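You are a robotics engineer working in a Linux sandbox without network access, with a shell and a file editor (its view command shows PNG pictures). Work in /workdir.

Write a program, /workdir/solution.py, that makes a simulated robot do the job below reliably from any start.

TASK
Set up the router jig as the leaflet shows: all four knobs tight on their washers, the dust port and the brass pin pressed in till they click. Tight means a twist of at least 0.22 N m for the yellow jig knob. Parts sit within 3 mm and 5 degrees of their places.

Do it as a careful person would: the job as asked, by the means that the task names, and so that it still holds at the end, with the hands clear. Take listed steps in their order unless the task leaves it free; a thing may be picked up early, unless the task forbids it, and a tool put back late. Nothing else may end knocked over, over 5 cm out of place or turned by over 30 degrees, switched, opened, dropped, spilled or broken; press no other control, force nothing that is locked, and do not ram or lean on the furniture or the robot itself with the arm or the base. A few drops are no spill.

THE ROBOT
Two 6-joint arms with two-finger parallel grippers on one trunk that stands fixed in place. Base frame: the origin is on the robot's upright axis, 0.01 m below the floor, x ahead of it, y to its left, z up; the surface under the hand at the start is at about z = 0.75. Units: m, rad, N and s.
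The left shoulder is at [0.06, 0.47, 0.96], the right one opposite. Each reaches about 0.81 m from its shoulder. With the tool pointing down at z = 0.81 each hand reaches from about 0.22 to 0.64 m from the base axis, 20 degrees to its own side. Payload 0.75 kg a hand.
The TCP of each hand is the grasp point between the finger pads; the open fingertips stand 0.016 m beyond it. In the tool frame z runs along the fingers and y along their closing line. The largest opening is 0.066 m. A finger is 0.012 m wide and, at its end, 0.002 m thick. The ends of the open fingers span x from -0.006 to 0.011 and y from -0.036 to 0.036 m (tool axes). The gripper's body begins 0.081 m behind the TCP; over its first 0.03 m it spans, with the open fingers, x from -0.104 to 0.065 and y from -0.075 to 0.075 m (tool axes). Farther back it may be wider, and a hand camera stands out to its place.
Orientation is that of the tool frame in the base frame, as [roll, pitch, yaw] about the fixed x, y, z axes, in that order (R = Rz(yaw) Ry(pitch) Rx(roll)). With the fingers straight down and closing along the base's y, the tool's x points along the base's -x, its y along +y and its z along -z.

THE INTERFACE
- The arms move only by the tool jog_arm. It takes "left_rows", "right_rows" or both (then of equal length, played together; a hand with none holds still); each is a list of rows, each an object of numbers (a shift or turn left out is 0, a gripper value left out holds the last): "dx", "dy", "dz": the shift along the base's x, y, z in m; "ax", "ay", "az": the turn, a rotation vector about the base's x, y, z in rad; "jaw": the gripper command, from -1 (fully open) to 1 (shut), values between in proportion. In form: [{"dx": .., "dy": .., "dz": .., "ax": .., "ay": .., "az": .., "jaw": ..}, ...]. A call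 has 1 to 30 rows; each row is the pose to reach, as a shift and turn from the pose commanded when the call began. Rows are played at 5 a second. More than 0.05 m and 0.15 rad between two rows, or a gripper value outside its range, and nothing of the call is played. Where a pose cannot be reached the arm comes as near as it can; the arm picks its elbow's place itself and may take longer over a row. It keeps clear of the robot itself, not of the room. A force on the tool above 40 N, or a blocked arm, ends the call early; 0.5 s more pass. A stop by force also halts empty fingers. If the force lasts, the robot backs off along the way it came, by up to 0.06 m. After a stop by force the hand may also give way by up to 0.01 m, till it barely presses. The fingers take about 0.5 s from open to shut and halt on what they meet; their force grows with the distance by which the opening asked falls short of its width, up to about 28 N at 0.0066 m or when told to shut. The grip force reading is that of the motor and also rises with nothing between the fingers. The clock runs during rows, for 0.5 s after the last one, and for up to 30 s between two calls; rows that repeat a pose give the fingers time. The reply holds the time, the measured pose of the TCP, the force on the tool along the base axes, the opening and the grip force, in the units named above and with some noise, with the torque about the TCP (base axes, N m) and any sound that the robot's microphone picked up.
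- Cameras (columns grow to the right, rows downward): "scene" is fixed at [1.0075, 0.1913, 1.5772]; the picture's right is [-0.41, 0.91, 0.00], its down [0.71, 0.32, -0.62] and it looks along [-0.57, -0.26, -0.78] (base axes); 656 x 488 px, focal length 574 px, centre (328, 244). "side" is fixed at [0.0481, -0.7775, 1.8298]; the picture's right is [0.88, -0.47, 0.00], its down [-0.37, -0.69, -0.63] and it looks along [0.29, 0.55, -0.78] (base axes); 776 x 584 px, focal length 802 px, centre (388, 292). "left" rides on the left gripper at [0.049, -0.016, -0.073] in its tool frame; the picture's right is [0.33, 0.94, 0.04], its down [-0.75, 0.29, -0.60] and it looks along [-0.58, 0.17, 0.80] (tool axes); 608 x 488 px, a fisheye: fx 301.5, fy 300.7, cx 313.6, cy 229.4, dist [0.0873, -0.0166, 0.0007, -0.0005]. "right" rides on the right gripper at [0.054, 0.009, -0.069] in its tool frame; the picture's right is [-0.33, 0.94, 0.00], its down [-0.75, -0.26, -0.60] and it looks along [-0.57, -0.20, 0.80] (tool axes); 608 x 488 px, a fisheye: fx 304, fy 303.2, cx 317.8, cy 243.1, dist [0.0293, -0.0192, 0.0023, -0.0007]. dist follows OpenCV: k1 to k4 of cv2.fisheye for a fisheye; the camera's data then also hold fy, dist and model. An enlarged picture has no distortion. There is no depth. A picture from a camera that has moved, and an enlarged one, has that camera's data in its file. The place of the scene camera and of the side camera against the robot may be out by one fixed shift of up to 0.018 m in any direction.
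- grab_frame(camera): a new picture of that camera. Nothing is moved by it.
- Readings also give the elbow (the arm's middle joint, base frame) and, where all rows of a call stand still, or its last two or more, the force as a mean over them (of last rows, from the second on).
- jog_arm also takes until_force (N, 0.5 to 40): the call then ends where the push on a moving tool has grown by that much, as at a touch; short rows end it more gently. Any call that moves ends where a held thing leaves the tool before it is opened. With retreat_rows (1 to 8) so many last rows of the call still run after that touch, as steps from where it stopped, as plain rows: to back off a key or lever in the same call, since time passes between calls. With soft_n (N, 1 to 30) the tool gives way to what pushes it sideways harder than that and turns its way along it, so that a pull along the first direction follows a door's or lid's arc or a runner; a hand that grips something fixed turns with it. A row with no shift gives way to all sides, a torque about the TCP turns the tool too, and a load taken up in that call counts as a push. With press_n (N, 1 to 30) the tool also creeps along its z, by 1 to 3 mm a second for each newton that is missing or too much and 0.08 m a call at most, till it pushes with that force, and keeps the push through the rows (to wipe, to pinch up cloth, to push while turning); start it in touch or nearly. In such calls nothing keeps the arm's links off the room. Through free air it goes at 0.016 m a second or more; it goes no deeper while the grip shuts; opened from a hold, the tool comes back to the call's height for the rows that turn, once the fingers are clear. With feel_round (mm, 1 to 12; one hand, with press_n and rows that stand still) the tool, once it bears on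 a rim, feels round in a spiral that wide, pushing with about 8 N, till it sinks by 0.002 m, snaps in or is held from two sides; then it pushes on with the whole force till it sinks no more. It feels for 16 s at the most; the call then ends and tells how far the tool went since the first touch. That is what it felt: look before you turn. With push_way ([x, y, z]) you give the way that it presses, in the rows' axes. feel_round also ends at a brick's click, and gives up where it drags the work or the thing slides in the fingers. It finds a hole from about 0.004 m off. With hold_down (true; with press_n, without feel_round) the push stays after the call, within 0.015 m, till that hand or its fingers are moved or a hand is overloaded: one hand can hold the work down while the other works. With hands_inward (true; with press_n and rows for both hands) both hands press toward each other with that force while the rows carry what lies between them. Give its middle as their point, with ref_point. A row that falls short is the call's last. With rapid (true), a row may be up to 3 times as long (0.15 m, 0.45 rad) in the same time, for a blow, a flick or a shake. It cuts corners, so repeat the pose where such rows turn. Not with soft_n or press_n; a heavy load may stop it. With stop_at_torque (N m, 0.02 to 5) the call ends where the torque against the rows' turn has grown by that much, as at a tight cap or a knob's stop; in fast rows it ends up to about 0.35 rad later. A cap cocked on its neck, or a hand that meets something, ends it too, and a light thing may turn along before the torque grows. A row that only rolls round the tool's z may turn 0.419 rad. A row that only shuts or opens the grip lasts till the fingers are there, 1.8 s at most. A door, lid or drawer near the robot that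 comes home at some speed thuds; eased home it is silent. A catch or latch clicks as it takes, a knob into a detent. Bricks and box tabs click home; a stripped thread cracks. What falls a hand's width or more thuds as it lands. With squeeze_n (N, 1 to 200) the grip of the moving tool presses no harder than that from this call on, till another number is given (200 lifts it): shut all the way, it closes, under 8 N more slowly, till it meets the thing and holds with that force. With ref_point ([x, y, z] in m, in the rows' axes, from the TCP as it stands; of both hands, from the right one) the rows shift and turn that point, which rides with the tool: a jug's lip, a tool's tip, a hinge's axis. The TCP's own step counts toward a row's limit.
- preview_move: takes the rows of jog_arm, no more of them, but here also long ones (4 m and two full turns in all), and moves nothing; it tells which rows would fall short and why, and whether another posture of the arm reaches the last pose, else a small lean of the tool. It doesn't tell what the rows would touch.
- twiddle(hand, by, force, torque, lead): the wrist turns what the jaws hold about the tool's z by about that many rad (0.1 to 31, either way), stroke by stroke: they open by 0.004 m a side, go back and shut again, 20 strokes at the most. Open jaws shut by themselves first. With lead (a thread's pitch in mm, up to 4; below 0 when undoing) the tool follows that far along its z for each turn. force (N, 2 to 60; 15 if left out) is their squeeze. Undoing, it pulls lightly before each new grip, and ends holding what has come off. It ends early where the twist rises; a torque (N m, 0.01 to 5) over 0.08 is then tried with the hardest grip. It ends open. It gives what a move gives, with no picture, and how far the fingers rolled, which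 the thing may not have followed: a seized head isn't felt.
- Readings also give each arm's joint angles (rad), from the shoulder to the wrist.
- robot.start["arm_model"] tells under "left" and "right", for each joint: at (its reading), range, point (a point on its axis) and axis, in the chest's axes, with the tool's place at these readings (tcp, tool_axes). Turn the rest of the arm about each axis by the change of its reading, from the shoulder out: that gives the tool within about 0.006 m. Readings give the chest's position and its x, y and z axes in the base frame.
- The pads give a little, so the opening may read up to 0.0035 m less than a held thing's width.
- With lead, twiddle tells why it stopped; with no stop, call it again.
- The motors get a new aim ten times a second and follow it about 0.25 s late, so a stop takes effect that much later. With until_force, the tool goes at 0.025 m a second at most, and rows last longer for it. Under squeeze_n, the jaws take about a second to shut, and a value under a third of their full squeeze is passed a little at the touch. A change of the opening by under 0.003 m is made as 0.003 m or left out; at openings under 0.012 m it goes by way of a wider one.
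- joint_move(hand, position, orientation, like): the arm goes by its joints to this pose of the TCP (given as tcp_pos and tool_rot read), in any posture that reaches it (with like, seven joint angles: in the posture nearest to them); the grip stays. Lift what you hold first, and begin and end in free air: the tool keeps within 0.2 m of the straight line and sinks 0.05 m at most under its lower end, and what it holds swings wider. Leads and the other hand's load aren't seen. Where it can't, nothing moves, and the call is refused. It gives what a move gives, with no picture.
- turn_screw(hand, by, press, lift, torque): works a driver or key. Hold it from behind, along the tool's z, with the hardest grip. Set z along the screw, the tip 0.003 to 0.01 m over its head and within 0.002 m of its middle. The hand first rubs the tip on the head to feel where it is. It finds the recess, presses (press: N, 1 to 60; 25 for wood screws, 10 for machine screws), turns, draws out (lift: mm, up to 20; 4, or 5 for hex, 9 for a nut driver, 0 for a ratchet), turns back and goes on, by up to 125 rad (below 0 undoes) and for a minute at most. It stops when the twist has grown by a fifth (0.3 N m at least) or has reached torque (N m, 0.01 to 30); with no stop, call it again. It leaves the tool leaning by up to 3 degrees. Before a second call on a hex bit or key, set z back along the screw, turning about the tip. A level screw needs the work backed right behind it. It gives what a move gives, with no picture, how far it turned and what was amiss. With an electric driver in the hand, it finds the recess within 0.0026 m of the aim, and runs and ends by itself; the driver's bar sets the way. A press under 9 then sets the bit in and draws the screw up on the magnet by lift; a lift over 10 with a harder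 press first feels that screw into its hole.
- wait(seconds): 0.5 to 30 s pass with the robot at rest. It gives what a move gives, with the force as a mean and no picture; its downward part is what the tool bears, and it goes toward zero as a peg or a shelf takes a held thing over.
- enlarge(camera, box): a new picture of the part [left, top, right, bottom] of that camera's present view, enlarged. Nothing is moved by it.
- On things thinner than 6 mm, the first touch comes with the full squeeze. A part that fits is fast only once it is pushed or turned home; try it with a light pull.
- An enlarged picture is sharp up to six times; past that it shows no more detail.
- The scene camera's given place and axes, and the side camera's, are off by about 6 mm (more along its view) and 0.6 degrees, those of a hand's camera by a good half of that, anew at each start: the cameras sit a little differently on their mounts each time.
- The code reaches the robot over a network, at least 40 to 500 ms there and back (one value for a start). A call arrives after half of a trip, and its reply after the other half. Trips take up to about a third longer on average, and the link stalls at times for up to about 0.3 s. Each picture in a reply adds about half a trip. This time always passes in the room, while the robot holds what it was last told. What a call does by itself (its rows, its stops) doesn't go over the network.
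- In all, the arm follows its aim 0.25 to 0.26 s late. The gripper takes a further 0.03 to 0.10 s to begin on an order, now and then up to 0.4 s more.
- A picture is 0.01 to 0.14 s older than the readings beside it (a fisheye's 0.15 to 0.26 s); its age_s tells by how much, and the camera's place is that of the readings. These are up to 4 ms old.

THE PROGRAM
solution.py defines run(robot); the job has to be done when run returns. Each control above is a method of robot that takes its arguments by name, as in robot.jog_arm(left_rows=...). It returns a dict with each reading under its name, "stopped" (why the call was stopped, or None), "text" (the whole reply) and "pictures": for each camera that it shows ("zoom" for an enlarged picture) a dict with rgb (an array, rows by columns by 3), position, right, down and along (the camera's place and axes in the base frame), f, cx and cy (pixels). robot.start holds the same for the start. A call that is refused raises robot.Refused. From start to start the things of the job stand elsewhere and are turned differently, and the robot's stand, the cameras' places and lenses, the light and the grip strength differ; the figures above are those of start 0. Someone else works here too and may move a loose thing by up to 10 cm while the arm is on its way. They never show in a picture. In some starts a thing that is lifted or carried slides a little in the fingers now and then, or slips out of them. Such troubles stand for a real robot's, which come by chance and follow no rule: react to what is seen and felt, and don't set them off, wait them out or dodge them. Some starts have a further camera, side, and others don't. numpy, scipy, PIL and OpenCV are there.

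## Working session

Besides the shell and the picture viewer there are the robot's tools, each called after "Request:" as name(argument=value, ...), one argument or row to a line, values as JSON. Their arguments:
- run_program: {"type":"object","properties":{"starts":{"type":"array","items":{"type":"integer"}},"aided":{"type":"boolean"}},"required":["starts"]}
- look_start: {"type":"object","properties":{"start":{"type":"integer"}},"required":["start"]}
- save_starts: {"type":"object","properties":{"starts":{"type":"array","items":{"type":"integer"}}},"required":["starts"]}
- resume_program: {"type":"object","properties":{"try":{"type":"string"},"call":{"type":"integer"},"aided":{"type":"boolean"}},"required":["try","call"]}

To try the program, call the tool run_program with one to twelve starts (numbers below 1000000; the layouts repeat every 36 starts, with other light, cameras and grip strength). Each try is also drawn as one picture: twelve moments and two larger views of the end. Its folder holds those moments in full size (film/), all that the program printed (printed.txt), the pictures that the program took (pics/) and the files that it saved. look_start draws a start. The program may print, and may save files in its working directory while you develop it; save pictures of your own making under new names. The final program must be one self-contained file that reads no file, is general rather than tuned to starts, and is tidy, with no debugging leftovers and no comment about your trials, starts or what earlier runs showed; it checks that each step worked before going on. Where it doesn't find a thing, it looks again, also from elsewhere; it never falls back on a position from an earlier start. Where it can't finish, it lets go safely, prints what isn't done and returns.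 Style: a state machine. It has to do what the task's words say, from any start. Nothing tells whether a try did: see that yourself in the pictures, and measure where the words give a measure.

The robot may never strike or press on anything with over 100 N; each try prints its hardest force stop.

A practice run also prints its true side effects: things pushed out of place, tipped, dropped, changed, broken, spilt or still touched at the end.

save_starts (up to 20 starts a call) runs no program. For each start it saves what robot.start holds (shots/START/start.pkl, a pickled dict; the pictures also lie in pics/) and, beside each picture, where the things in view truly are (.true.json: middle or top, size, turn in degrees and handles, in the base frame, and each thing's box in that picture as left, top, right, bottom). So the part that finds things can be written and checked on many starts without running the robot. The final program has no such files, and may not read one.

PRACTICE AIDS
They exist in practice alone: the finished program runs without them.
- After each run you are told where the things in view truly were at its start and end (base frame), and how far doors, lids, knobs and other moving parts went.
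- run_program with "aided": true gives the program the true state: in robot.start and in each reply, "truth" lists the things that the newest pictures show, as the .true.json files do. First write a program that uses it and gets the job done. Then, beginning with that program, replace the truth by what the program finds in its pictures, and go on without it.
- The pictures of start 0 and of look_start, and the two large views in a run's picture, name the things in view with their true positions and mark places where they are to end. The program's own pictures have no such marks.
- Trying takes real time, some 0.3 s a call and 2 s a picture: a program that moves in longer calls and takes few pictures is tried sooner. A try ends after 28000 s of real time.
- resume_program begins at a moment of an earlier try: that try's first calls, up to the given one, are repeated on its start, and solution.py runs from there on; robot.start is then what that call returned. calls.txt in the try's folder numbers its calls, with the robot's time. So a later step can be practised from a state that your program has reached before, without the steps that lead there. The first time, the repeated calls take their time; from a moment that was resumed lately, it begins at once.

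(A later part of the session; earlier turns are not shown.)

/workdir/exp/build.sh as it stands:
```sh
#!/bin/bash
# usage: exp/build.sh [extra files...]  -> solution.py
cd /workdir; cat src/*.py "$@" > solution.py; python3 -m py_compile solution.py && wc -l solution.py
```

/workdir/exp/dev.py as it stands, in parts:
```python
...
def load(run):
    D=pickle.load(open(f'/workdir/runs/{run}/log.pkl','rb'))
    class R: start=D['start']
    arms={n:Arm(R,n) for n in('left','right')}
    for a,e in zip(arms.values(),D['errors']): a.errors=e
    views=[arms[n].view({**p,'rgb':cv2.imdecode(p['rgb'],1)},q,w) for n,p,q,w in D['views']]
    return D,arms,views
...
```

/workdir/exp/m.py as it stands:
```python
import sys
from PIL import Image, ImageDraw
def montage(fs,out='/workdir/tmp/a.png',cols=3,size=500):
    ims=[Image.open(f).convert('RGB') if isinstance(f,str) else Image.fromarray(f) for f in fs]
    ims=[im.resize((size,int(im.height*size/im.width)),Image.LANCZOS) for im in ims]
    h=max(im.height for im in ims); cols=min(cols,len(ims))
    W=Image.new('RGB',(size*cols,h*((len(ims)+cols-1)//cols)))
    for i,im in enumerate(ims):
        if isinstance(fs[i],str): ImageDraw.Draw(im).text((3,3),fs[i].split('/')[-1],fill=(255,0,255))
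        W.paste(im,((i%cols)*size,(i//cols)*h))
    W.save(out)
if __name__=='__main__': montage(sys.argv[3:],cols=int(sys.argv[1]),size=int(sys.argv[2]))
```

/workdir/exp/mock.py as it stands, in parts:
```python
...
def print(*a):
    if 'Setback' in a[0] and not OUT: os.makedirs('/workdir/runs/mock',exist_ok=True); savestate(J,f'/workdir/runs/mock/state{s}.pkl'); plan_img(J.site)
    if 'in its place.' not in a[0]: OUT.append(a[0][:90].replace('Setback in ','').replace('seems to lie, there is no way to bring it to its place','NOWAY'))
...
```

```bash
cd /workdir; grep -H "^>> Setback" runs/01[5789]*/log.txt runs/023*/log.txt | grep -E "left the tool|no longer|show in the fingers|not in its place" | sed 's/runs\///;s/\/log.txt:>> Setback in//;s/the commanded.*//;s/arm.s move ended early: stopped//' | cut -c1-120 | uniq -c; for s in 111 123; do ls runs/024_start$s/film; done | tr '\n' ' '; python3 - <<'E'
import json,glob
for s in (111,123):
    fs=sorted(glob.glob(f'/workdir/runs/024_start{s}/pics/*zoom.json'),key=lambda f:int(f.split('/')[-1].split('_')[0]))
    print(s,[(int(f.split('/')[-1].split('_')[0]),round(json.load(open(f))['position'][2],2)) for f in fs if json.load(open(f))['position'][2]>1.03 and int(f.split('/')[-1].split('_')[0])>230])
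E
```

```text
      1 015_start0 CHECK: the dust port is not in its place
      1 015_start11 CHECK: the dust port is not in its place
      1 015_start13 CARRY: the brass pin doesn't show in the fingers
      1 015_start13 TAKE: the comb doesn't show in the fingers
      1 015_start4 CHECK: the dust port is not in its place
      1 015_start5 TAKE: the brass pin doesn't show in the fingers
      1 015_start6 CHECK: the dust port is not in its place
      1 015_start7 TAKE: the washer doesn't show in the fingers
      1 017_start11 CARRY: the left  in row 1 (left hand): the held thing left the tool; 
      1 018_start10 CARRY: the left  in row 20 (left hand): the held thing left the tool; 
      1 018_start13 CHECK: the knob is not in its place
      1 018_start16 CARRY: the left  in row 5 (left hand): the held thing left the tool; 
      1 018_start22 TAKE: the right  in row 6 (right hand): the held thing left the tool; 
      1 018_start27 PULL: the right  in row 2 (right hand): the held thing left the tool; 
      1 018_start27 TAKE: the left  in row 6 (left hand): the held thing left the tool; 
      1 019_start32 CHECK: the knob is not in its place
      1 019_start34 CHECK: the fence is not in its place
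      1 023_start40 PULL: the right  in row 2 (right hand): the held thing left the tool; 
00_0s.png 01_53s.png 02_102s.png 03_199s.png 04_319s.png 05_492s.png 06_715s.png 07_886s.png 08_1094s.png 09_1419s.png 10_1749s.png 11_2105s.png 00_0s.png 01_49s.png 02_104s.png 03_180s.png 04_290s.png 05_464s.png 06_715s.png 07_880s.png 08_1097s.png 09_1349s.png 10_1665s.png 11_2016s.png 111 [(256, 1.05), (412, 1.06), (505, 1.07), (508, 1.09), (511, 1.1), (512, 1.1), (604, 1.05)]
123 [(243, 1.07), (321, 1.07), (324, 1.09), (325, 1.09), (488, 1.07)]
```

```bash
cd /workdir && for r in 017_start11 018_start10 018_start16 018_start22 018_start27; do grep -E "^(CARRY|TAKE|>> Setback.*left the tool|    plan|    dest)" runs/$r/log.txt | grep -B3 -A1 -E "Setback in (CARRY|TAKE)" | cut -c1-100; echo; done; python3 exp/m.py 4 440 runs/024_start111/pics/{505,508,511,512}_zoom.png runs/024_start123/pics/{321,324,325}_zoom.png runs/019_start34/film/11_*.png
```

```text
TAKE fence call=320 real=860 cpu=81
CARRY fence call=335 real=881 cpu=83
    dest False [578.6 285.5 801.2] lean 53 cam -0.8
>> Setback in CARRY: the left arm's move ended early: stopped in row 1 (left hand): the held thing l
    plan fence seat left 4.3 at [357.6  -0.8 755. ] lean 17 open 43

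TAKE comb call=453 real=900 cpu=79
CARRY comb call=465 real=918 cpu=80
    dest True [401.1  68.9 767.2] lean 5 cam -0.1
>> Setback in CARRY: the left arm's move ended early: stopped in row 20 (left hand): the held thing 
    plan comb seat left 0.4 at [390.   81.5 797.6] lean 20 open 63

TAKE comb call=435 real=841 cpu=54
CARRY comb call=447 real=857 cpu=54
    dest True [402.3  88.7 770.6] lean 20 cam -0.3
>> Setback in CARRY: the left arm's move ended early: stopped in row 5 (left hand): the held thing l
    plan comb seat left 0.8 at [670.7 244.1 747.8] lean 20 open 63

    dest False [436.5  -7.2 751.4] lean 15 cam -0.3
    plan brass pin seat right 9.4 at [437.9  -8.2 751.4] lean 15 open 24
TAKE brass pin call=362 real=777 cpu=85
>> Setback in TAKE: the right arm's move ended early: stopped in row 6 (right hand): the held thing 
    plan brass pin seat right 9.3 at [435.4  -2.6 751.4] lean 20 open 24

>> Setback in PULL: the right arm's move ended early: stopped in row 2 (right hand): the held thing 
    plan brass pin seat left 9.4 at [384.6 156.3 752.9] lean 21 open 25
TAKE brass pin call=215 real=519 cpu=82
>> Setback in TAKE: the left arm's move ended early: stopped in row 6 (left hand): the held thing le
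    plan brass pin seat left 10.7 at [387.5 169.1 752.9] lean 26 open 25
```

View /workdir/tmp/a.png

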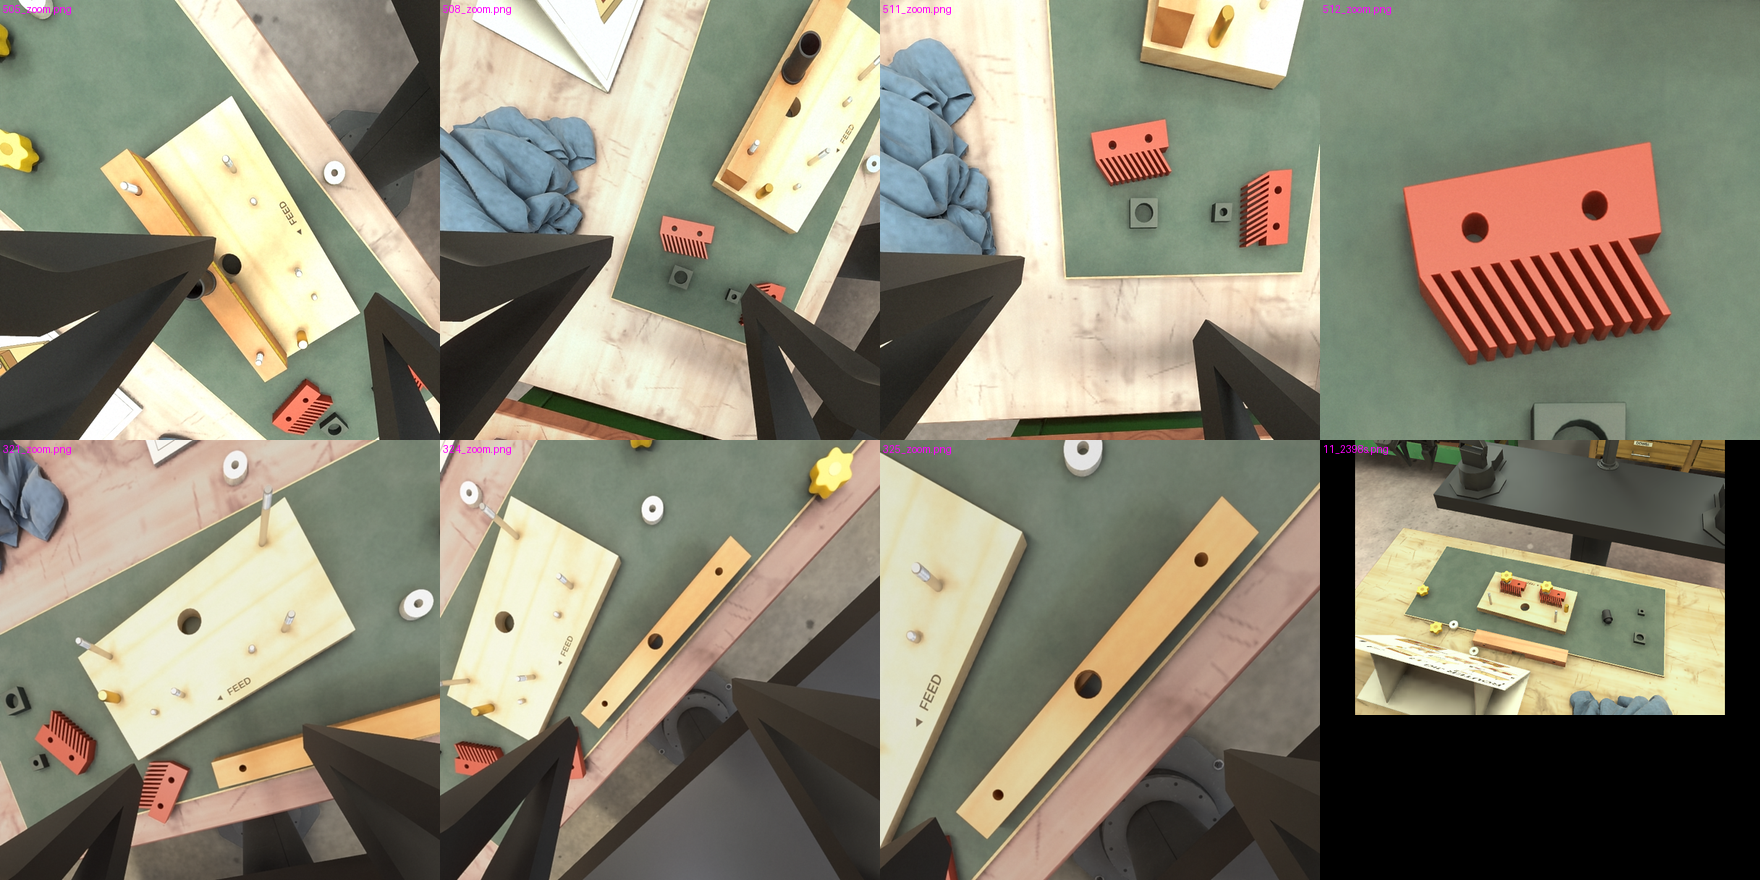

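```bash
cd /workdir && exp/build.sh && cmp solution.py tmp/final_024.py && echo same; grep -n -i -E "\b(trial|debug|todo:|earlier run|start [0-9]+|layout)" solution.py
```

```text
2644 solution.py
same
2451:        if not todo:
```

Request:
run_program(
  starts=[168,169,170,171,172,173,174,175,176,177,178,179],
)

```text
start 168: the program ran to its end; ended at 1788 s after 1139 calls; force stops 0; side effects: none; picture: runs/027_start168/film.png
truly, at the start (base frame, m): router jig base middle [0.492, -0.045, 0.786], turned -83.0 degrees; beech jig fence middle [0.312, -0.068, 0.764], turned 96.0 degrees; red feather comb middle [0.52, 0.34, 0.753], turned -8.0 degrees; red feather comb middle [0.361, 0.182, 0.753], turned -38.0 degrees; thick nylon washer middle [0.374, -0.055, 0.749], turned 72.0 degrees; thick nylon washer middle [0.279, -0.28, 0.739], turned 27.0 degrees; thick nylon washer middle [0.416, -0.322, 0.749], turned -120.0 degrees; thick nylon washer middle [0.623, -0.289, 0.749], turned -89.0 degrees; yellow jig knob middle [0.479, -0.425, 0.756], turned -57.0 degrees; yellow jig knob middle [0.316, -0.396, 0.756], turned -162.0 degrees; yellow jig knob middle [0.494, -0.366, 0.756], turned -149.0 degrees; yellow jig knob middle [0.589, -0.415, 0.756], turned 148.0 degrees; dust port middle [0.425, 0.233, 0.759], turned -72.0 degrees; brass starting pin middle [0.381, 0.296, 0.751], turned -25.0 degrees; router jig parts board middle [0.45, -0.066, 0.745], turned -86.0 degrees
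truly, at the end (base frame, m): router jig base middle [0.423, -0.026, 0.786], turned -79.0 degrees; beech jig fence middle [0.476, -0.017, 0.788], turned -79.0 degrees; red feather comb middle [0.41, -0.096, 0.778], turned -80.0 degrees; red feather comb middle [0.384, 0.039, 0.778], turned -79.0 degrees; thick nylon washer middle [0.496, -0.122, 0.812], turned 113.0 degrees; thick nylon washer middle [0.403, -0.117, 0.791], turned 55.0 degrees; thick nylon washer middle [0.456, 0.089, 0.812], turned 85.0 degrees; thick nylon washer middle [0.378, 0.017, 0.791], turned -48.0 degrees; yellow jig knob middle [0.496, -0.122, 0.828], turned 68.0 degrees; yellow jig knob middle [0.377, 0.017, 0.806], turned 84.0 degrees; yellow jig knob middle [0.456, 0.089, 0.828], turned 82.0 degrees; yellow jig knob middle [0.403, -0.118, 0.806], turned -113.0 degrees; dust port middle [0.479, -0.016, 0.82], turned 164.0 degrees; brass starting pin middle [0.405, 0.101, 0.779], turned -168.0 degrees
The brass pin is in its place.
The fence is in its place.
The dust port is in its place.
The comb is in its place.
The comb is in its place.
The washer is in its place.
The washer is in its place.
The washer is in its place.
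The washer is in its place.
The knob is in its place.
The knob is in its place.
The knob is in its place.
The knob is in its place.
The jig is set up.

start 169: the program ran to its end; ended at 2267 s after 1469 calls; force stops 0; side effects: none; picture: runs/027_start169/film.png
truly, at the start (base frame, m): router jig base middle [0.576, 0.185, 0.798], turned -111.0 degrees; beech jig fence middle [0.401, 0.055, 0.777], turned 90.0 degrees; red feather comb middle [0.614, 0.464, 0.763], turned -68.0 degrees; red feather comb middle [0.408, 0.372, 0.766], turned -177.0 degrees; thick nylon washer middle [0.564, -0.323, 0.762], turned -73.0 degrees; thick nylon washer middle [0.342, -0.065, 0.753], turned 4.0 degrees; thick nylon washer middle [0.418, -0.288, 0.762], turned 55.0 degrees; thick nylon washer middle [0.32, -0.269, 0.753], turned 88.0 degrees; yellow jig knob middle [0.668, -0.048, 0.769], turned -132.0 degrees; yellow jig knob middle [0.368, -0.152, 0.769], turned -84.0 degrees; yellow jig knob middle [0.523, -0.305, 0.769], turned 51.0 degrees; yellow jig knob middle [0.528, -0.152, 0.769], turned 12.0 degrees; dust port middle [0.626, 0.399, 0.772], turned -77.0 degrees; brass starting pin middle [0.542, 0.411, 0.764], turned 149.0 degrees; router jig parts board middle [0.519, 0.045, 0.759], turned -91.0 degrees
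truly, at the end (base frame, m): router jig base middle [0.442, 0.198, 0.798], turned -91.0 degrees; beech jig fence middle [0.493, 0.197, 0.8], turned -91.0 degrees; red feather comb middle [0.416, 0.135, 0.79], turned -91.0 degrees; red feather comb middle [0.417, 0.266, 0.79], turned -90.0 degrees; thick nylon washer middle [0.407, 0.246, 0.802], turned 15.0 degrees; thick nylon washer middle [0.492, 0.094, 0.823], turned -14.0 degrees; thick nylon washer middle [0.405, 0.116, 0.802], turned 161.0 degrees; thick nylon washer middle [0.495, 0.3, 0.823], turned -153.0 degrees; yellow jig knob middle [0.407, 0.247, 0.817], turned -61.0 degrees; yellow jig knob middle [0.492, 0.094, 0.838], turned -92.0 degrees; yellow jig knob middle [0.405, 0.115, 0.817], turned -138.0 degrees; yellow jig knob middle [0.495, 0.3, 0.838], turned 146.0 degrees; dust port middle [0.496, 0.197, 0.83], turned -141.0 degrees; brass starting pin middle [0.449, 0.321, 0.791], turned 76.0 degrees
The brass pin is in its place.
The fence is in its place.
The dust port is in its place.
Setback in TAKE: the left arm's move ended early: stopped in row 6 (left hand): the held thing left the tool; the commanded pose is now the measured one
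The comb is in its place.
The comb is in its place.
The washer is in its place.
The washer is in its place.
The washer is in its place.
The washer is in its place.
The knob is in its place.
The knob is in its place.
The knob is in its place.
The knob is in its place.
The jig is set up.

start 170: the program ran to its end; ended at 2281 s after 1419 calls; force stops 0; side effects: none; picture: runs/027_start170/film.png
truly, at the start (base frame, m): router jig base middle [0.472, -0.172, 0.801], turned -112.0 degrees; beech jig fence middle [0.305, -0.111, 0.778], turned -86.0 degrees; red feather comb middle [0.619, 0.054, 0.767], turned -104.0 degrees; red feather comb middle [0.351, 0.166, 0.767], turned -103.0 degrees; thick nylon washer middle [0.523, -0.416, 0.763], turned 46.0 degrees; thick nylon washer middle [0.51, -0.542, 0.763], turned -50.0 degrees; thick nylon washer middle [0.618, -0.254, 0.753], turned 108.0 degrees; thick nylon washer middle [0.274, -0.355, 0.763], turned -70.0 degrees; yellow jig knob middle [0.377, -0.523, 0.77], turned -49.0 degrees; yellow jig knob middle [0.444, -0.367, 0.77], turned -134.0 degrees; yellow jig knob middle [0.284, -0.51, 0.77], turned -163.0 degrees; yellow jig knob middle [0.358, -0.412, 0.77], turned -6.0 degrees; dust port middle [0.48, 0.255, 0.773], turned -160.0 degrees; brass starting pin middle [0.592, 0.183, 0.765], turned 126.0 degrees; router jig parts board middle [0.431, -0.156, 0.759], turned -96.0 degrees; router jig leaflet middle [0.767, -0.306, 0.876], turned -103.0 degrees
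truly, at the end (base frame, m): router jig base middle [0.385, -0.182, 0.801], turned -89.0 degrees; beech jig fence middle [0.44, -0.181, 0.803], turned -89.0 degrees; red feather comb middle [0.357, -0.11, 0.792], turned -89.0 degrees; red feather comb middle [0.359, -0.25, 0.792], turned -89.0 degrees; thick nylon washer middle [0.442, -0.291, 0.828], turned 62.0 degrees; thick nylon washer middle [0.438, -0.072, 0.828], turned 61.0 degrees; thick nylon washer middle [0.346, -0.131, 0.806], turned -13.0 degrees; thick nylon washer middle [0.348, -0.271, 0.806], turned -19.0 degrees; yellow jig knob middle [0.439, -0.072, 0.844], turned 121.0 degrees; yellow jig knob middle [0.347, -0.131, 0.822], turned 62.0 degrees; yellow jig knob middle [0.349, -0.271, 0.822], turned 62.0 degrees; yellow jig knob middle [0.442, -0.291, 0.844], turned -75.0 degrees; dust port middle [0.443, -0.181, 0.835], turned -38.0 degrees; brass starting pin middle [0.389, -0.05, 0.794], turned 166.0 degrees
The brass pin is in its place.
The fence is in its place.
The dust port is in its place.
Setback in CHECK: the comb is not down yet
The comb is in its place.
Setback in TAKE: the fingers missed the comb
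Setback in TAKE: the comb is not where it was
The comb is in its place.
Setback in TAKE: the washer is not where it was
The washer is in its place.
The washer is in its place.
The washer is in its place.
The washer is in its place.
The knob is in its place.
The knob is in its place.
The knob is in its place.
The knob is in its place.
The jig is set up.

start 171: the program ran to its end; ended at 1938 s after 1229 calls; force stops 0; side effects: none; picture: runs/027_start171/film.png
truly, at the start (base frame, m): router jig base middle [0.596, -0.061, 0.79], turned 101.0 degrees; beech jig fence middle [0.37, -0.011, 0.767], turned 112.0 degrees; red feather comb middle [0.599, 0.236, 0.756], turned 71.0 degrees; red feather comb middle [0.439, 0.311, 0.756], turned -169.0 degrees; thick nylon washer middle [0.549, -0.388, 0.752], turned -90.0 degrees; thick nylon washer middle [0.383, -0.215, 0.752], turned 166.0 degrees; thick nylon washer middle [0.619, -0.409, 0.752], turned -74.0 degrees; thick nylon washer middle [0.339, -0.291, 0.752], turned -14.0 degrees; yellow jig knob middle [0.493, -0.429, 0.759], turned 98.0 degrees; yellow jig knob middle [0.314, -0.371, 0.753], turned 140.0 degrees; yellow jig knob middle [0.575, -0.293, 0.759], turned -48.0 degrees; yellow jig knob middle [0.382, -0.424, 0.759], turned 107.0 degrees; dust port middle [0.43, 0.075, 0.762], turned 34.0 degrees; brass starting pin middle [0.378, 0.161, 0.754], turned 50.0 degrees; router jig parts board middle [0.472, -0.061, 0.749], turned -86.0 degrees
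truly, at the end (base frame, m): router jig base middle [0.415, -0.029, 0.79], turned 97.0 degrees; beech jig fence middle [0.362, -0.036, 0.791], turned 97.0 degrees; red feather comb middle [0.45, -0.097, 0.781], turned 97.0 degrees; red feather comb middle [0.434, 0.039, 0.781], turned 97.0 degrees; thick nylon washer middle [0.349, 0.07, 0.815], turned -8.0 degrees; thick nylon washer middle [0.375, -0.143, 0.815], turned 142.0 degrees; thick nylon washer middle [0.458, -0.075, 0.794], turned 36.0 degrees; thick nylon washer middle [0.442, 0.061, 0.794], turned 83.0 degrees; yellow jig knob middle [0.375, -0.143, 0.831], turned 114.0 degrees; yellow jig knob middle [0.458, -0.075, 0.809], turned -7.0 degrees; yellow jig knob middle [0.349, 0.071, 0.831], turned -50.0 degrees; yellow jig knob middle [0.442, 0.06, 0.809], turned -4.0 degrees; dust port middle [0.36, -0.037, 0.823], turned -165.0 degrees; brass starting pin middle [0.425, -0.158, 0.782], turned -72.0 degrees
The brass pin is in its place.
The fence is in its place.
The dust port is in its place.
The comb is in its place.
The comb is in its place.
Setback in TAKE: the washer is not where it was
The washer is in its place.
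The washer is in its place.
The washer is in its place.
The washer is in its place.
The knob is in its place.
The knob is in its place.
The knob is in its place.
The knob is in its place.
The jig is set up.

start 172: the program ran to its end; ended at 1891 s after 1163 calls; force stops 0; side effects: none; picture: runs/027_start172/film.png
truly, at the start (base frame, m): router jig base middle [0.458, 0.033, 0.788], turned -84.0 degrees; beech jig fence middle [0.297, 0.117, 0.765], turned -93.0 degrees; red feather comb middle [0.463, 0.432, 0.754], turned -97.0 degrees; red feather comb middle [0.485, 0.299, 0.754], turned 8.0 degrees; thick nylon washer middle [0.23, 0.003, 0.74], turned 96.0 degrees; thick nylon washer middle [0.408, -0.287, 0.75], turned -28.0 degrees; thick nylon washer middle [0.284, -0.325, 0.75], turned -152.0 degrees; thick nylon washer middle [0.255, -0.064, 0.75], turned -81.0 degrees; yellow jig knob middle [0.512, -0.165, 0.757], turned -59.0 degrees; yellow jig knob middle [0.506, -0.331, 0.757], turned -154.0 degrees; yellow jig knob middle [0.296, -0.17, 0.757], turned 3.0 degrees; yellow jig knob middle [0.379, -0.149, 0.757], turned -85.0 degrees; dust port middle [0.605, 0.213, 0.749], turned -21.0 degrees; brass starting pin middle [0.304, 0.446, 0.752], turned -168.0 degrees; router jig parts board middle [0.411, 0.042, 0.747], turned -92.0 degrees
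truly, at the end (base frame, m): router jig base middle [0.426, 0.025, 0.788], turned -96.0 degrees; beech jig fence middle [0.48, 0.02, 0.79], turned -96.0 degrees; red feather comb middle [0.408, 0.099, 0.779], turned -96.0 degrees; red feather comb middle [0.393, -0.037, 0.779], turned -96.0 degrees; thick nylon washer middle [0.395, 0.08, 0.792], turned -37.0 degrees; thick nylon washer middle [0.468, -0.088, 0.814], turned 25.0 degrees; thick nylon washer middle [0.491, 0.127, 0.814], turned -5.0 degrees; thick nylon washer middle [0.38, -0.057, 0.792], turned 111.0 degrees; yellow jig knob middle [0.395, 0.08, 0.808], turned 46.0 degrees; yellow jig knob middle [0.468, -0.088, 0.83], turned -28.0 degrees; yellow jig knob middle [0.38, -0.057, 0.808], turned 165.0 degrees; yellow jig knob middle [0.492, 0.127, 0.829], turned -30.0 degrees; dust port middle [0.483, 0.02, 0.821], turned 148.0 degrees; brass starting pin middle [0.446, 0.154, 0.78], turned 55.0 degrees
The brass pin is in its place.
The fence is in its place.
The dust port is in its place.
The comb is in its place.
The comb is in its place.
The washer is in its place.
The washer is in its place.
The washer is in its place.
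The washer is in its place.
The knob is in its place.
The knob is in its place.
The knob is in its place.
The knob is in its place.
The jig is set up.

start 173: the program ran to its end; ended at 2116 s after 1382 calls; force stops 0; side effects: none; picture: runs/027_start173/film.png
truly, at the start (base frame, m): router jig base middle [0.52, -0.084, 0.785], turned -78.0 degrees; beech jig fence middle [0.375, -0.146, 0.763], turned -93.0 degrees; red feather comb middle [0.52, 0.359, 0.749], turned 110.0 degrees; red feather comb middle [0.324, 0.108, 0.752], turned 114.0 degrees; thick nylon washer middle [0.312, -0.438, 0.748], turned -16.0 degrees; thick nylon washer middle [0.36, -0.342, 0.748], turned -63.0 degrees; thick nylon washer middle [0.615, -0.342, 0.748], turned 136.0 degrees; thick nylon washer middle [0.287, -0.021, 0.738], turned 20.0 degrees; yellow jig knob middle [0.284, -0.202, 0.745], turned -12.0 degrees; yellow jig knob middle [0.535, -0.282, 0.755], turned 92.0 degrees; yellow jig knob middle [0.593, -0.389, 0.755], turned -62.0 degrees; yellow jig knob middle [0.424, -0.439, 0.755], turned -25.0 degrees; dust port middle [0.658, 0.152, 0.747], turned -28.0 degrees; brass starting pin middle [0.415, 0.083, 0.75], turned -28.0 degrees; router jig parts board middle [0.461, -0.069, 0.745], turned -89.0 degrees; router jig leaflet middle [0.76, -0.179, 0.867], turned -93.0 degrees
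truly, at the end (base frame, m): router jig base middle [0.43, -0.071, 0.785], turned -63.0 degrees; beech jig fence middle [0.477, -0.047, 0.786], turned -63.0 degrees; red feather comb middle [0.376, -0.02, 0.776], turned -63.0 degrees; red feather comb middle [0.437, -0.139, 0.776], turned -63.0 degrees; thick nylon washer middle [0.429, 0.046, 0.81], turned 146.0 degrees; thick nylon washer middle [0.524, -0.14, 0.81], turned 4.0 degrees; thick nylon washer middle [0.436, -0.161, 0.789], turned -48.0 degrees; thick nylon washer middle [0.376, -0.043, 0.789], turned 60.0 degrees; yellow jig knob middle [0.376, -0.043, 0.804], turned -66.0 degrees; yellow jig knob middle [0.524, -0.14, 0.825], turned 37.0 degrees; yellow jig knob middle [0.43, 0.046, 0.825], turned -54.0 degrees; yellow jig knob middle [0.436, -0.162, 0.804], turned -8.0 degrees; dust port middle [0.479, -0.046, 0.817], turned -132.0 degrees; brass starting pin middle [0.379, 0.044, 0.777], turned 174.0 degrees
The brass pin is in its place.
The fence is in its place.
The dust port is in its place.
The comb is in its place.
The comb is in its place.
Setback in TAKE: the washer is not where it was
The washer is in its place.
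The washer is in its place.
The washer is in its place.
The washer is in its place.
The knob is in its place.
The knob is in its place.
The knob is in its place.
The knob is in its place.
The jig is set up.

start 174: the program ran to its end; ended at 2444 s after 1383 calls; force stops 0; side effects: none; picture: runs/027_start174/film.png
truly, at the start (base frame, m): router jig base middle [0.491, -0.055, 0.787], turned -84.0 degrees; beech jig fence middle [0.345, -0.031, 0.765], turned 85.0 degrees; red feather comb middle [0.413, 0.19, 0.755], turned -70.0 degrees; red feather comb middle [0.53, 0.341, 0.755], turned -6.0 degrees; thick nylon washer middle [0.632, -0.179, 0.741], turned 166.0 degrees; thick nylon washer middle [0.349, -0.206, 0.75], turned -142.0 degrees; thick nylon washer middle [0.622, -0.27, 0.741], turned 164.0 degrees; thick nylon washer middle [0.286, -0.355, 0.75], turned -82.0 degrees; yellow jig knob middle [0.476, -0.293, 0.757], turned 42.0 degrees; yellow jig knob middle [0.333, -0.265, 0.757], turned -70.0 degrees; yellow jig knob middle [0.436, -0.366, 0.757], turned 15.0 degrees; yellow jig knob middle [0.258, -0.02, 0.754], turned -108.0 degrees; dust port middle [0.348, 0.182, 0.76], turned -119.0 degrees; brass starting pin middle [0.429, 0.112, 0.753], turned 179.0 degrees; router jig parts board middle [0.446, -0.04, 0.747], turned -95.0 degrees
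truly, at the end (base frame, m): router jig base middle [0.411, -0.045, 0.787], turned -72.0 degrees; beech jig fence middle [0.462, -0.029, 0.789], turned -72.0 degrees; red feather comb middle [0.407, -0.115, 0.779], turned -72.0 degrees; red feather comb middle [0.364, 0.013, 0.779], turned -71.0 degrees; thick nylon washer middle [0.361, -0.009, 0.792], turned 154.0 degrees; thick nylon washer middle [0.495, -0.129, 0.813], turned 177.0 degrees; thick nylon washer middle [0.403, -0.137, 0.792], turned 78.0 degrees; thick nylon washer middle [0.428, 0.072, 0.813], turned -148.0 degrees; yellow jig knob middle [0.495, -0.129, 0.828], turned 179.0 degrees; yellow jig knob middle [0.428, 0.072, 0.828], turned 176.0 degrees; yellow jig knob middle [0.403, -0.137, 0.807], turned -179.0 degrees; yellow jig knob middle [0.361, -0.009, 0.807], turned 179.0 degrees; dust port middle [0.465, -0.028, 0.82], turned 176.0 degrees; brass starting pin middle [0.377, 0.077, 0.78], turned 108.0 degrees
The brass pin is in its place.
The fence is in its place.
The dust port is in its place.
The comb is in its place.
The comb is in its place.
The washer is in its place.
The washer is in its place.
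The washer is in its place.
The washer is in its place.
The knob is in its place.
The knob is in its place.
The knob is in its place.
Setback in CHOOSE: as the knob seems to lie, there is no way to bring it to its place
The knob is in its place.
The jig is set up.

start 175: the program ran to its end; ended at 1819 s after 1271 calls; force stops 0; side effects: none; picture: runs/027_start175/film.png
truly, at the start (base frame, m): router jig base middle [0.501, -0.068, 0.783], turned -80.0 degrees; beech jig fence middle [0.379, -0.093, 0.761], turned 93.0 degrees; red feather comb middle [0.567, 0.193, 0.75], turned 29.0 degrees; red feather comb middle [0.425, 0.324, 0.75], turned 138.0 degrees; thick nylon washer middle [0.28, -0.15, 0.737], turned 39.0 degrees; thick nylon washer middle [0.351, -0.368, 0.746], turned -24.0 degrees; thick nylon washer middle [0.471, -0.409, 0.746], turned 105.0 degrees; thick nylon washer middle [0.263, -0.323, 0.737], turned -110.0 degrees; yellow jig knob middle [0.577, -0.423, 0.753], turned 11.0 degrees; yellow jig knob middle [0.46, -0.265, 0.753], turned -130.0 degrees; yellow jig knob middle [0.65, -0.131, 0.743], turned 118.0 degrees; yellow jig knob middle [0.641, -0.228, 0.743], turned 88.0 degrees; dust port middle [0.349, 0.226, 0.756], turned 48.0 degrees; brass starting pin middle [0.484, 0.162, 0.748], turned 3.0 degrees; router jig parts board middle [0.473, -0.064, 0.743], turned -95.0 degrees
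truly, at the end (base frame, m): router jig base middle [0.424, -0.033, 0.783], turned -78.0 degrees; beech jig fence middle [0.475, -0.022, 0.784], turned -78.0 degrees; red feather comb middle [0.413, -0.1, 0.774], turned -78.0 degrees; red feather comb middle [0.384, 0.029, 0.774], turned -78.0 degrees; thick nylon washer middle [0.407, -0.122, 0.787], turned 86.0 degrees; thick nylon washer middle [0.453, 0.08, 0.808], turned -87.0 degrees; thick nylon washer middle [0.497, -0.123, 0.808], turned 115.0 degrees; thick nylon washer middle [0.378, 0.008, 0.787], turned 174.0 degrees; yellow jig knob middle [0.453, 0.08, 0.823], turned 44.0 degrees; yellow jig knob middle [0.497, -0.124, 0.823], turned -71.0 degrees; yellow jig knob middle [0.378, 0.008, 0.802], turned -133.0 degrees; yellow jig knob middle [0.406, -0.122, 0.802], turned -131.0 degrees; dust port middle [0.478, -0.021, 0.815], turned 163.0 degrees; brass starting pin middle [0.403, 0.091, 0.776], turned 132.0 degrees
The brass pin is in its place.
The fence is in its place.
The dust port is in its place.
The comb is in its place.
The comb is in its place.
The washer is in its place.
The washer is in its place.
The washer is in its place.
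The washer is in its place.
The knob is in its place.
The knob is in its place.
The knob is in its place.
The knob is in its place.
The jig is set up.

start 176: the program ran to its end; ended at 2105 s after 1340 calls; force stops 0; side effects: none; picture: runs/027_start176/film.png
truly, at the start (base frame, m): router jig base middle [0.552, -0.004, 0.785], turned 92.0 degrees; beech jig fence middle [0.388, 0.053, 0.763], turned 92.0 degrees; red feather comb middle [0.428, 0.483, 0.748], turned -23.0 degrees; red feather comb middle [0.628, 0.315, 0.753], turned 101.0 degrees; thick nylon washer middle [0.686, -0.273, 0.739], turned 172.0 degrees; thick nylon washer middle [0.456, -0.322, 0.749], turned 166.0 degrees; thick nylon washer middle [0.373, -0.33, 0.749], turned 19.0 degrees; thick nylon washer middle [0.324, -0.19, 0.739], turned 15.0 degrees; yellow jig knob middle [0.558, -0.262, 0.755], turned -84.0 degrees; yellow jig knob middle [0.506, -0.209, 0.755], turned 109.0 degrees; yellow jig knob middle [0.315, -0.072, 0.746], turned 45.0 degrees; yellow jig knob middle [0.606, -0.306, 0.755], turned -117.0 degrees; dust port middle [0.579, 0.382, 0.757], turned -113.0 degrees; brass starting pin middle [0.359, 0.285, 0.751], turned -63.0 degrees; router jig parts board middle [0.486, 0.057, 0.745], turned -88.0 degrees
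truly, at the end (base frame, m): router jig base middle [0.421, 0.125, 0.785], turned 99.0 degrees; beech jig fence middle [0.37, 0.117, 0.787], turned 99.0 degrees; red feather comb middle [0.456, 0.061, 0.776], turned 99.0 degrees; red feather comb middle [0.436, 0.191, 0.776], turned 99.0 degrees; thick nylon washer middle [0.463, 0.082, 0.789], turned 174.0 degrees; thick nylon washer middle [0.443, 0.213, 0.789], turned -65.0 degrees; thick nylon washer middle [0.386, 0.015, 0.81], turned -108.0 degrees; thick nylon washer middle [0.354, 0.219, 0.81], turned -111.0 degrees; yellow jig knob middle [0.386, 0.015, 0.825], turned 131.0 degrees; yellow jig knob middle [0.443, 0.212, 0.804], turned -48.0 degrees; yellow jig knob middle [0.354, 0.219, 0.825], turned -95.0 degrees; yellow jig knob middle [0.463, 0.082, 0.804], turned 73.0 degrees; dust port middle [0.368, 0.116, 0.817], turned 138.0 degrees; brass starting pin middle [0.434, 0.002, 0.778], turned -77.0 degrees
The brass pin is in its place.
The fence is in its place.
The dust port is in its place.
The comb is in its place.
The comb is in its place.
The washer is in its place.
Setback in TAKE: the washer is not where it was
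The washer is in its place.
The washer is in its place.
The washer is in its place.
The knob is in its place.
The knob is in its place.
The knob is in its place.
The knob is in its place.
The jig is set up.

start 177: the program ran to its end; ended at 2063 s after 1361 calls; force stops 0; side effects: none; picture: runs/027_start177/film.png
truly, at the start (base frame, m): router jig base middle [0.52, 0.027, 0.792], turned 83.0 degrees; beech jig fence middle [0.377, -0.1, 0.769], turned 99.0 degrees; red feather comb middle [0.546, 0.342, 0.758], turned 81.0 degrees; red feather comb middle [0.337, 0.303, 0.758], turned 108.0 degrees; thick nylon washer middle [0.484, -0.31, 0.754], turned -173.0 degrees; thick nylon washer middle [0.293, -0.105, 0.752], turned -44.0 degrees; thick nylon washer middle [0.347, -0.386, 0.754], turned 123.0 degrees; thick nylon washer middle [0.3, -0.029, 0.754], turned 94.0 degrees; yellow jig knob middle [0.613, -0.314, 0.761], turned 29.0 degrees; yellow jig knob middle [0.51, -0.375, 0.761], turned 159.0 degrees; yellow jig knob middle [0.334, -0.294, 0.761], turned -32.0 degrees; yellow jig knob middle [0.547, -0.253, 0.761], turned -90.0 degrees; dust port middle [0.472, 0.286, 0.764], turned -55.0 degrees; brass starting pin middle [0.588, 0.244, 0.756], turned -168.0 degrees; router jig parts board middle [0.453, 0.002, 0.75], turned -85.0 degrees
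truly, at the end (base frame, m): router jig base middle [0.438, 0.148, 0.792], turned 77.0 degrees; beech jig fence middle [0.385, 0.16, 0.794], turned 77.0 degrees; red feather comb middle [0.48, 0.207, 0.783], turned 77.0 degrees; red feather comb middle [0.449, 0.071, 0.783], turned 77.0 degrees; thick nylon washer middle [0.361, 0.052, 0.819], turned -126.0 degrees; thick nylon washer middle [0.495, 0.225, 0.797], turned 21.0 degrees; thick nylon washer middle [0.464, 0.089, 0.797], turned 81.0 degrees; thick nylon washer middle [0.409, 0.267, 0.819], turned 139.0 degrees; yellow jig knob middle [0.464, 0.089, 0.813], turned 109.0 degrees; yellow jig knob middle [0.361, 0.052, 0.835], turned 169.0 degrees; yellow jig knob middle [0.409, 0.267, 0.835], turned -54.0 degrees; yellow jig knob middle [0.495, 0.225, 0.813], turned -41.0 degrees; dust port middle [0.382, 0.16, 0.826], turned 150.0 degrees; brass starting pin middle [0.404, 0.02, 0.785], turned 77.0 degrees
The brass pin is in its place.
The fence is in its place.
The dust port is in its place.
The comb is in its place.
The comb is in its place.
The washer is in its place.
The washer is in its place.
The washer is in its place.
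The washer is in its place.
The knob is in its place.
The knob is in its place.
The knob is in its place.
The knob is in its place.
The jig is set up.

start 178: the program ran to its end; ended at 2068 s after 1258 calls; force stops 0; side effects: none; picture: runs/027_start178/film.png
truly, at the start (base frame, m): router jig base middle [0.504, -0.088, 0.779], turned -96.0 degrees; beech jig fence middle [0.331, -0.122, 0.758], turned 76.0 degrees; red feather comb middle [0.327, 0.209, 0.748], turned 175.0 degrees; red feather comb middle [0.588, 0.265, 0.748], turned 99.0 degrees; thick nylon washer middle [0.663, -0.236, 0.734], turned 25.0 degrees; thick nylon washer middle [0.412, -0.417, 0.744], turned 49.0 degrees; thick nylon washer middle [0.608, -0.43, 0.744], turned 22.0 degrees; thick nylon washer middle [0.63, -0.325, 0.744], turned -44.0 degrees; yellow jig knob middle [0.654, -0.369, 0.741], turned 25.0 degrees; yellow jig knob middle [0.546, -0.469, 0.75], turned -163.0 degrees; yellow jig knob middle [0.563, -0.372, 0.75], turned -145.0 degrees; yellow jig knob middle [0.417, -0.461, 0.75], turned 132.0 degrees; dust port middle [0.484, 0.107, 0.753], turned -162.0 degrees; brass starting pin middle [0.345, 0.067, 0.746], turned 41.0 degrees; router jig parts board middle [0.474, -0.104, 0.741], turned -89.0 degrees; router jig leaflet middle [0.797, -0.27, 0.861], turned -90.0 degrees
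truly, at the end (base frame, m): router jig base middle [0.415, -0.029, 0.779], turned -81.0 degrees; beech jig fence middle [0.466, -0.021, 0.781], turned -81.0 degrees; red feather comb middle [0.4, -0.094, 0.771], turned -81.0 degrees; red feather comb middle [0.38, 0.034, 0.771], turned -81.0 degrees; thick nylon washer middle [0.373, 0.013, 0.784], turned 38.0 degrees; thick nylon washer middle [0.451, 0.08, 0.804], turned -151.0 degrees; thick nylon washer middle [0.481, -0.122, 0.804], turned 60.0 degrees; thick nylon washer middle [0.393, -0.115, 0.784], turned -5.0 degrees; yellow jig knob middle [0.373, 0.013, 0.798], turned 106.0 degrees; yellow jig knob middle [0.481, -0.122, 0.819], turned -90.0 degrees; yellow jig knob middle [0.45, 0.08, 0.819], turned -17.0 degrees; yellow jig knob middle [0.392, -0.115, 0.798], turned -152.0 degrees; dust port middle [0.469, -0.021, 0.811], turned 156.0 degrees; brass starting pin middle [0.402, 0.093, 0.773], turned 110.0 degrees
Setback in TAKE: the brass pin is not where it was
The brass pin is in its place.
The fence is in its place.
The dust port is in its place.
The comb is in its place.
The comb is in its place.
The washer is in its place.
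The washer is in its place.
The washer is in its place.
The washer is in its place.
The knob is in its place.
The knob is in its place.
The knob is in its place.
The knob is in its place.
The jig is set up.

start 179: the program ran to its end; ended at 2068 s after 1314 calls; force stops 0; side effects: none; picture: runs/027_start179/film.png
truly, at the start (base frame, m): router jig base middle [0.553, -0.078, 0.784], turned 84.0 degrees; beech jig fence middle [0.337, -0.109, 0.762], turned 94.0 degrees; red feather comb middle [0.45, 0.125, 0.752], turned -147.0 degrees; red feather comb middle [0.473, 0.377, 0.742], turned 115.0 degrees; thick nylon washer middle [0.575, -0.334, 0.747], turned -106.0 degrees; thick nylon washer middle [0.648, -0.307, 0.737], turned 152.0 degrees; thick nylon washer middle [0.364, -0.316, 0.747], turned 85.0 degrees; thick nylon washer middle [0.316, -0.362, 0.747], turned 171.0 degrees; yellow jig knob middle [0.318, -0.474, 0.754], turned -114.0 degrees; yellow jig knob middle [0.473, -0.412, 0.754], turned 63.0 degrees; yellow jig knob middle [0.304, -0.28, 0.754], turned -10.0 degrees; yellow jig knob middle [0.281, -0.078, 0.754], turned 39.0 degrees; dust port middle [0.553, 0.279, 0.757], turned -61.0 degrees; brass starting pin middle [0.327, 0.144, 0.75], turned -14.0 degrees; router jig parts board middle [0.438, -0.102, 0.744], turned -86.0 degrees
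truly, at the end (base frame, m): router jig base middle [0.478, -0.181, 0.784], turned 107.0 degrees; beech jig fence middle [0.427, -0.196, 0.786], turned 107.0 degrees; red feather comb middle [0.523, -0.241, 0.776], turned 107.0 degrees; red feather comb middle [0.483, -0.11, 0.776], turned 107.0 degrees; thick nylon washer middle [0.458, -0.298, 0.81], turned 179.0 degrees; thick nylon washer middle [0.527, -0.218, 0.789], turned -84.0 degrees; thick nylon washer middle [0.395, -0.095, 0.81], turned 130.0 degrees; thick nylon washer middle [0.488, -0.088, 0.789], turned 51.0 degrees; yellow jig knob middle [0.458, -0.298, 0.826], turned 111.0 degrees; yellow jig knob middle [0.395, -0.094, 0.826], turned -99.0 degrees; yellow jig knob middle [0.488, -0.088, 0.804], turned -100.0 degrees; yellow jig knob middle [0.528, -0.218, 0.804], turned -99.0 degrees; dust port middle [0.424, -0.197, 0.818], turned 158.0 degrees; brass starting pin middle [0.509, -0.305, 0.777], turned -121.0 degrees
The brass pin is in its place.
The fence is in its place.
The dust port is in its place.
The comb is in its place.
The comb is in its place.
The washer is in its place.
The washer is in its place.
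The washer is in its place.
The washer is in its place.
The knob is in its place.
The knob is in its place.
The knob is in its place.
The knob is in its place.
The jig is set up.
```

```bash
cd /workdir && cmp solution.py tmp/final_024.py && echo same && wc -l solution.py && python -m py_compile solution.py && grep -nE "open\(|imwrite|pickle|truth|\.save\(" solution.py | head
```

```text
same
2644 solution.py
```

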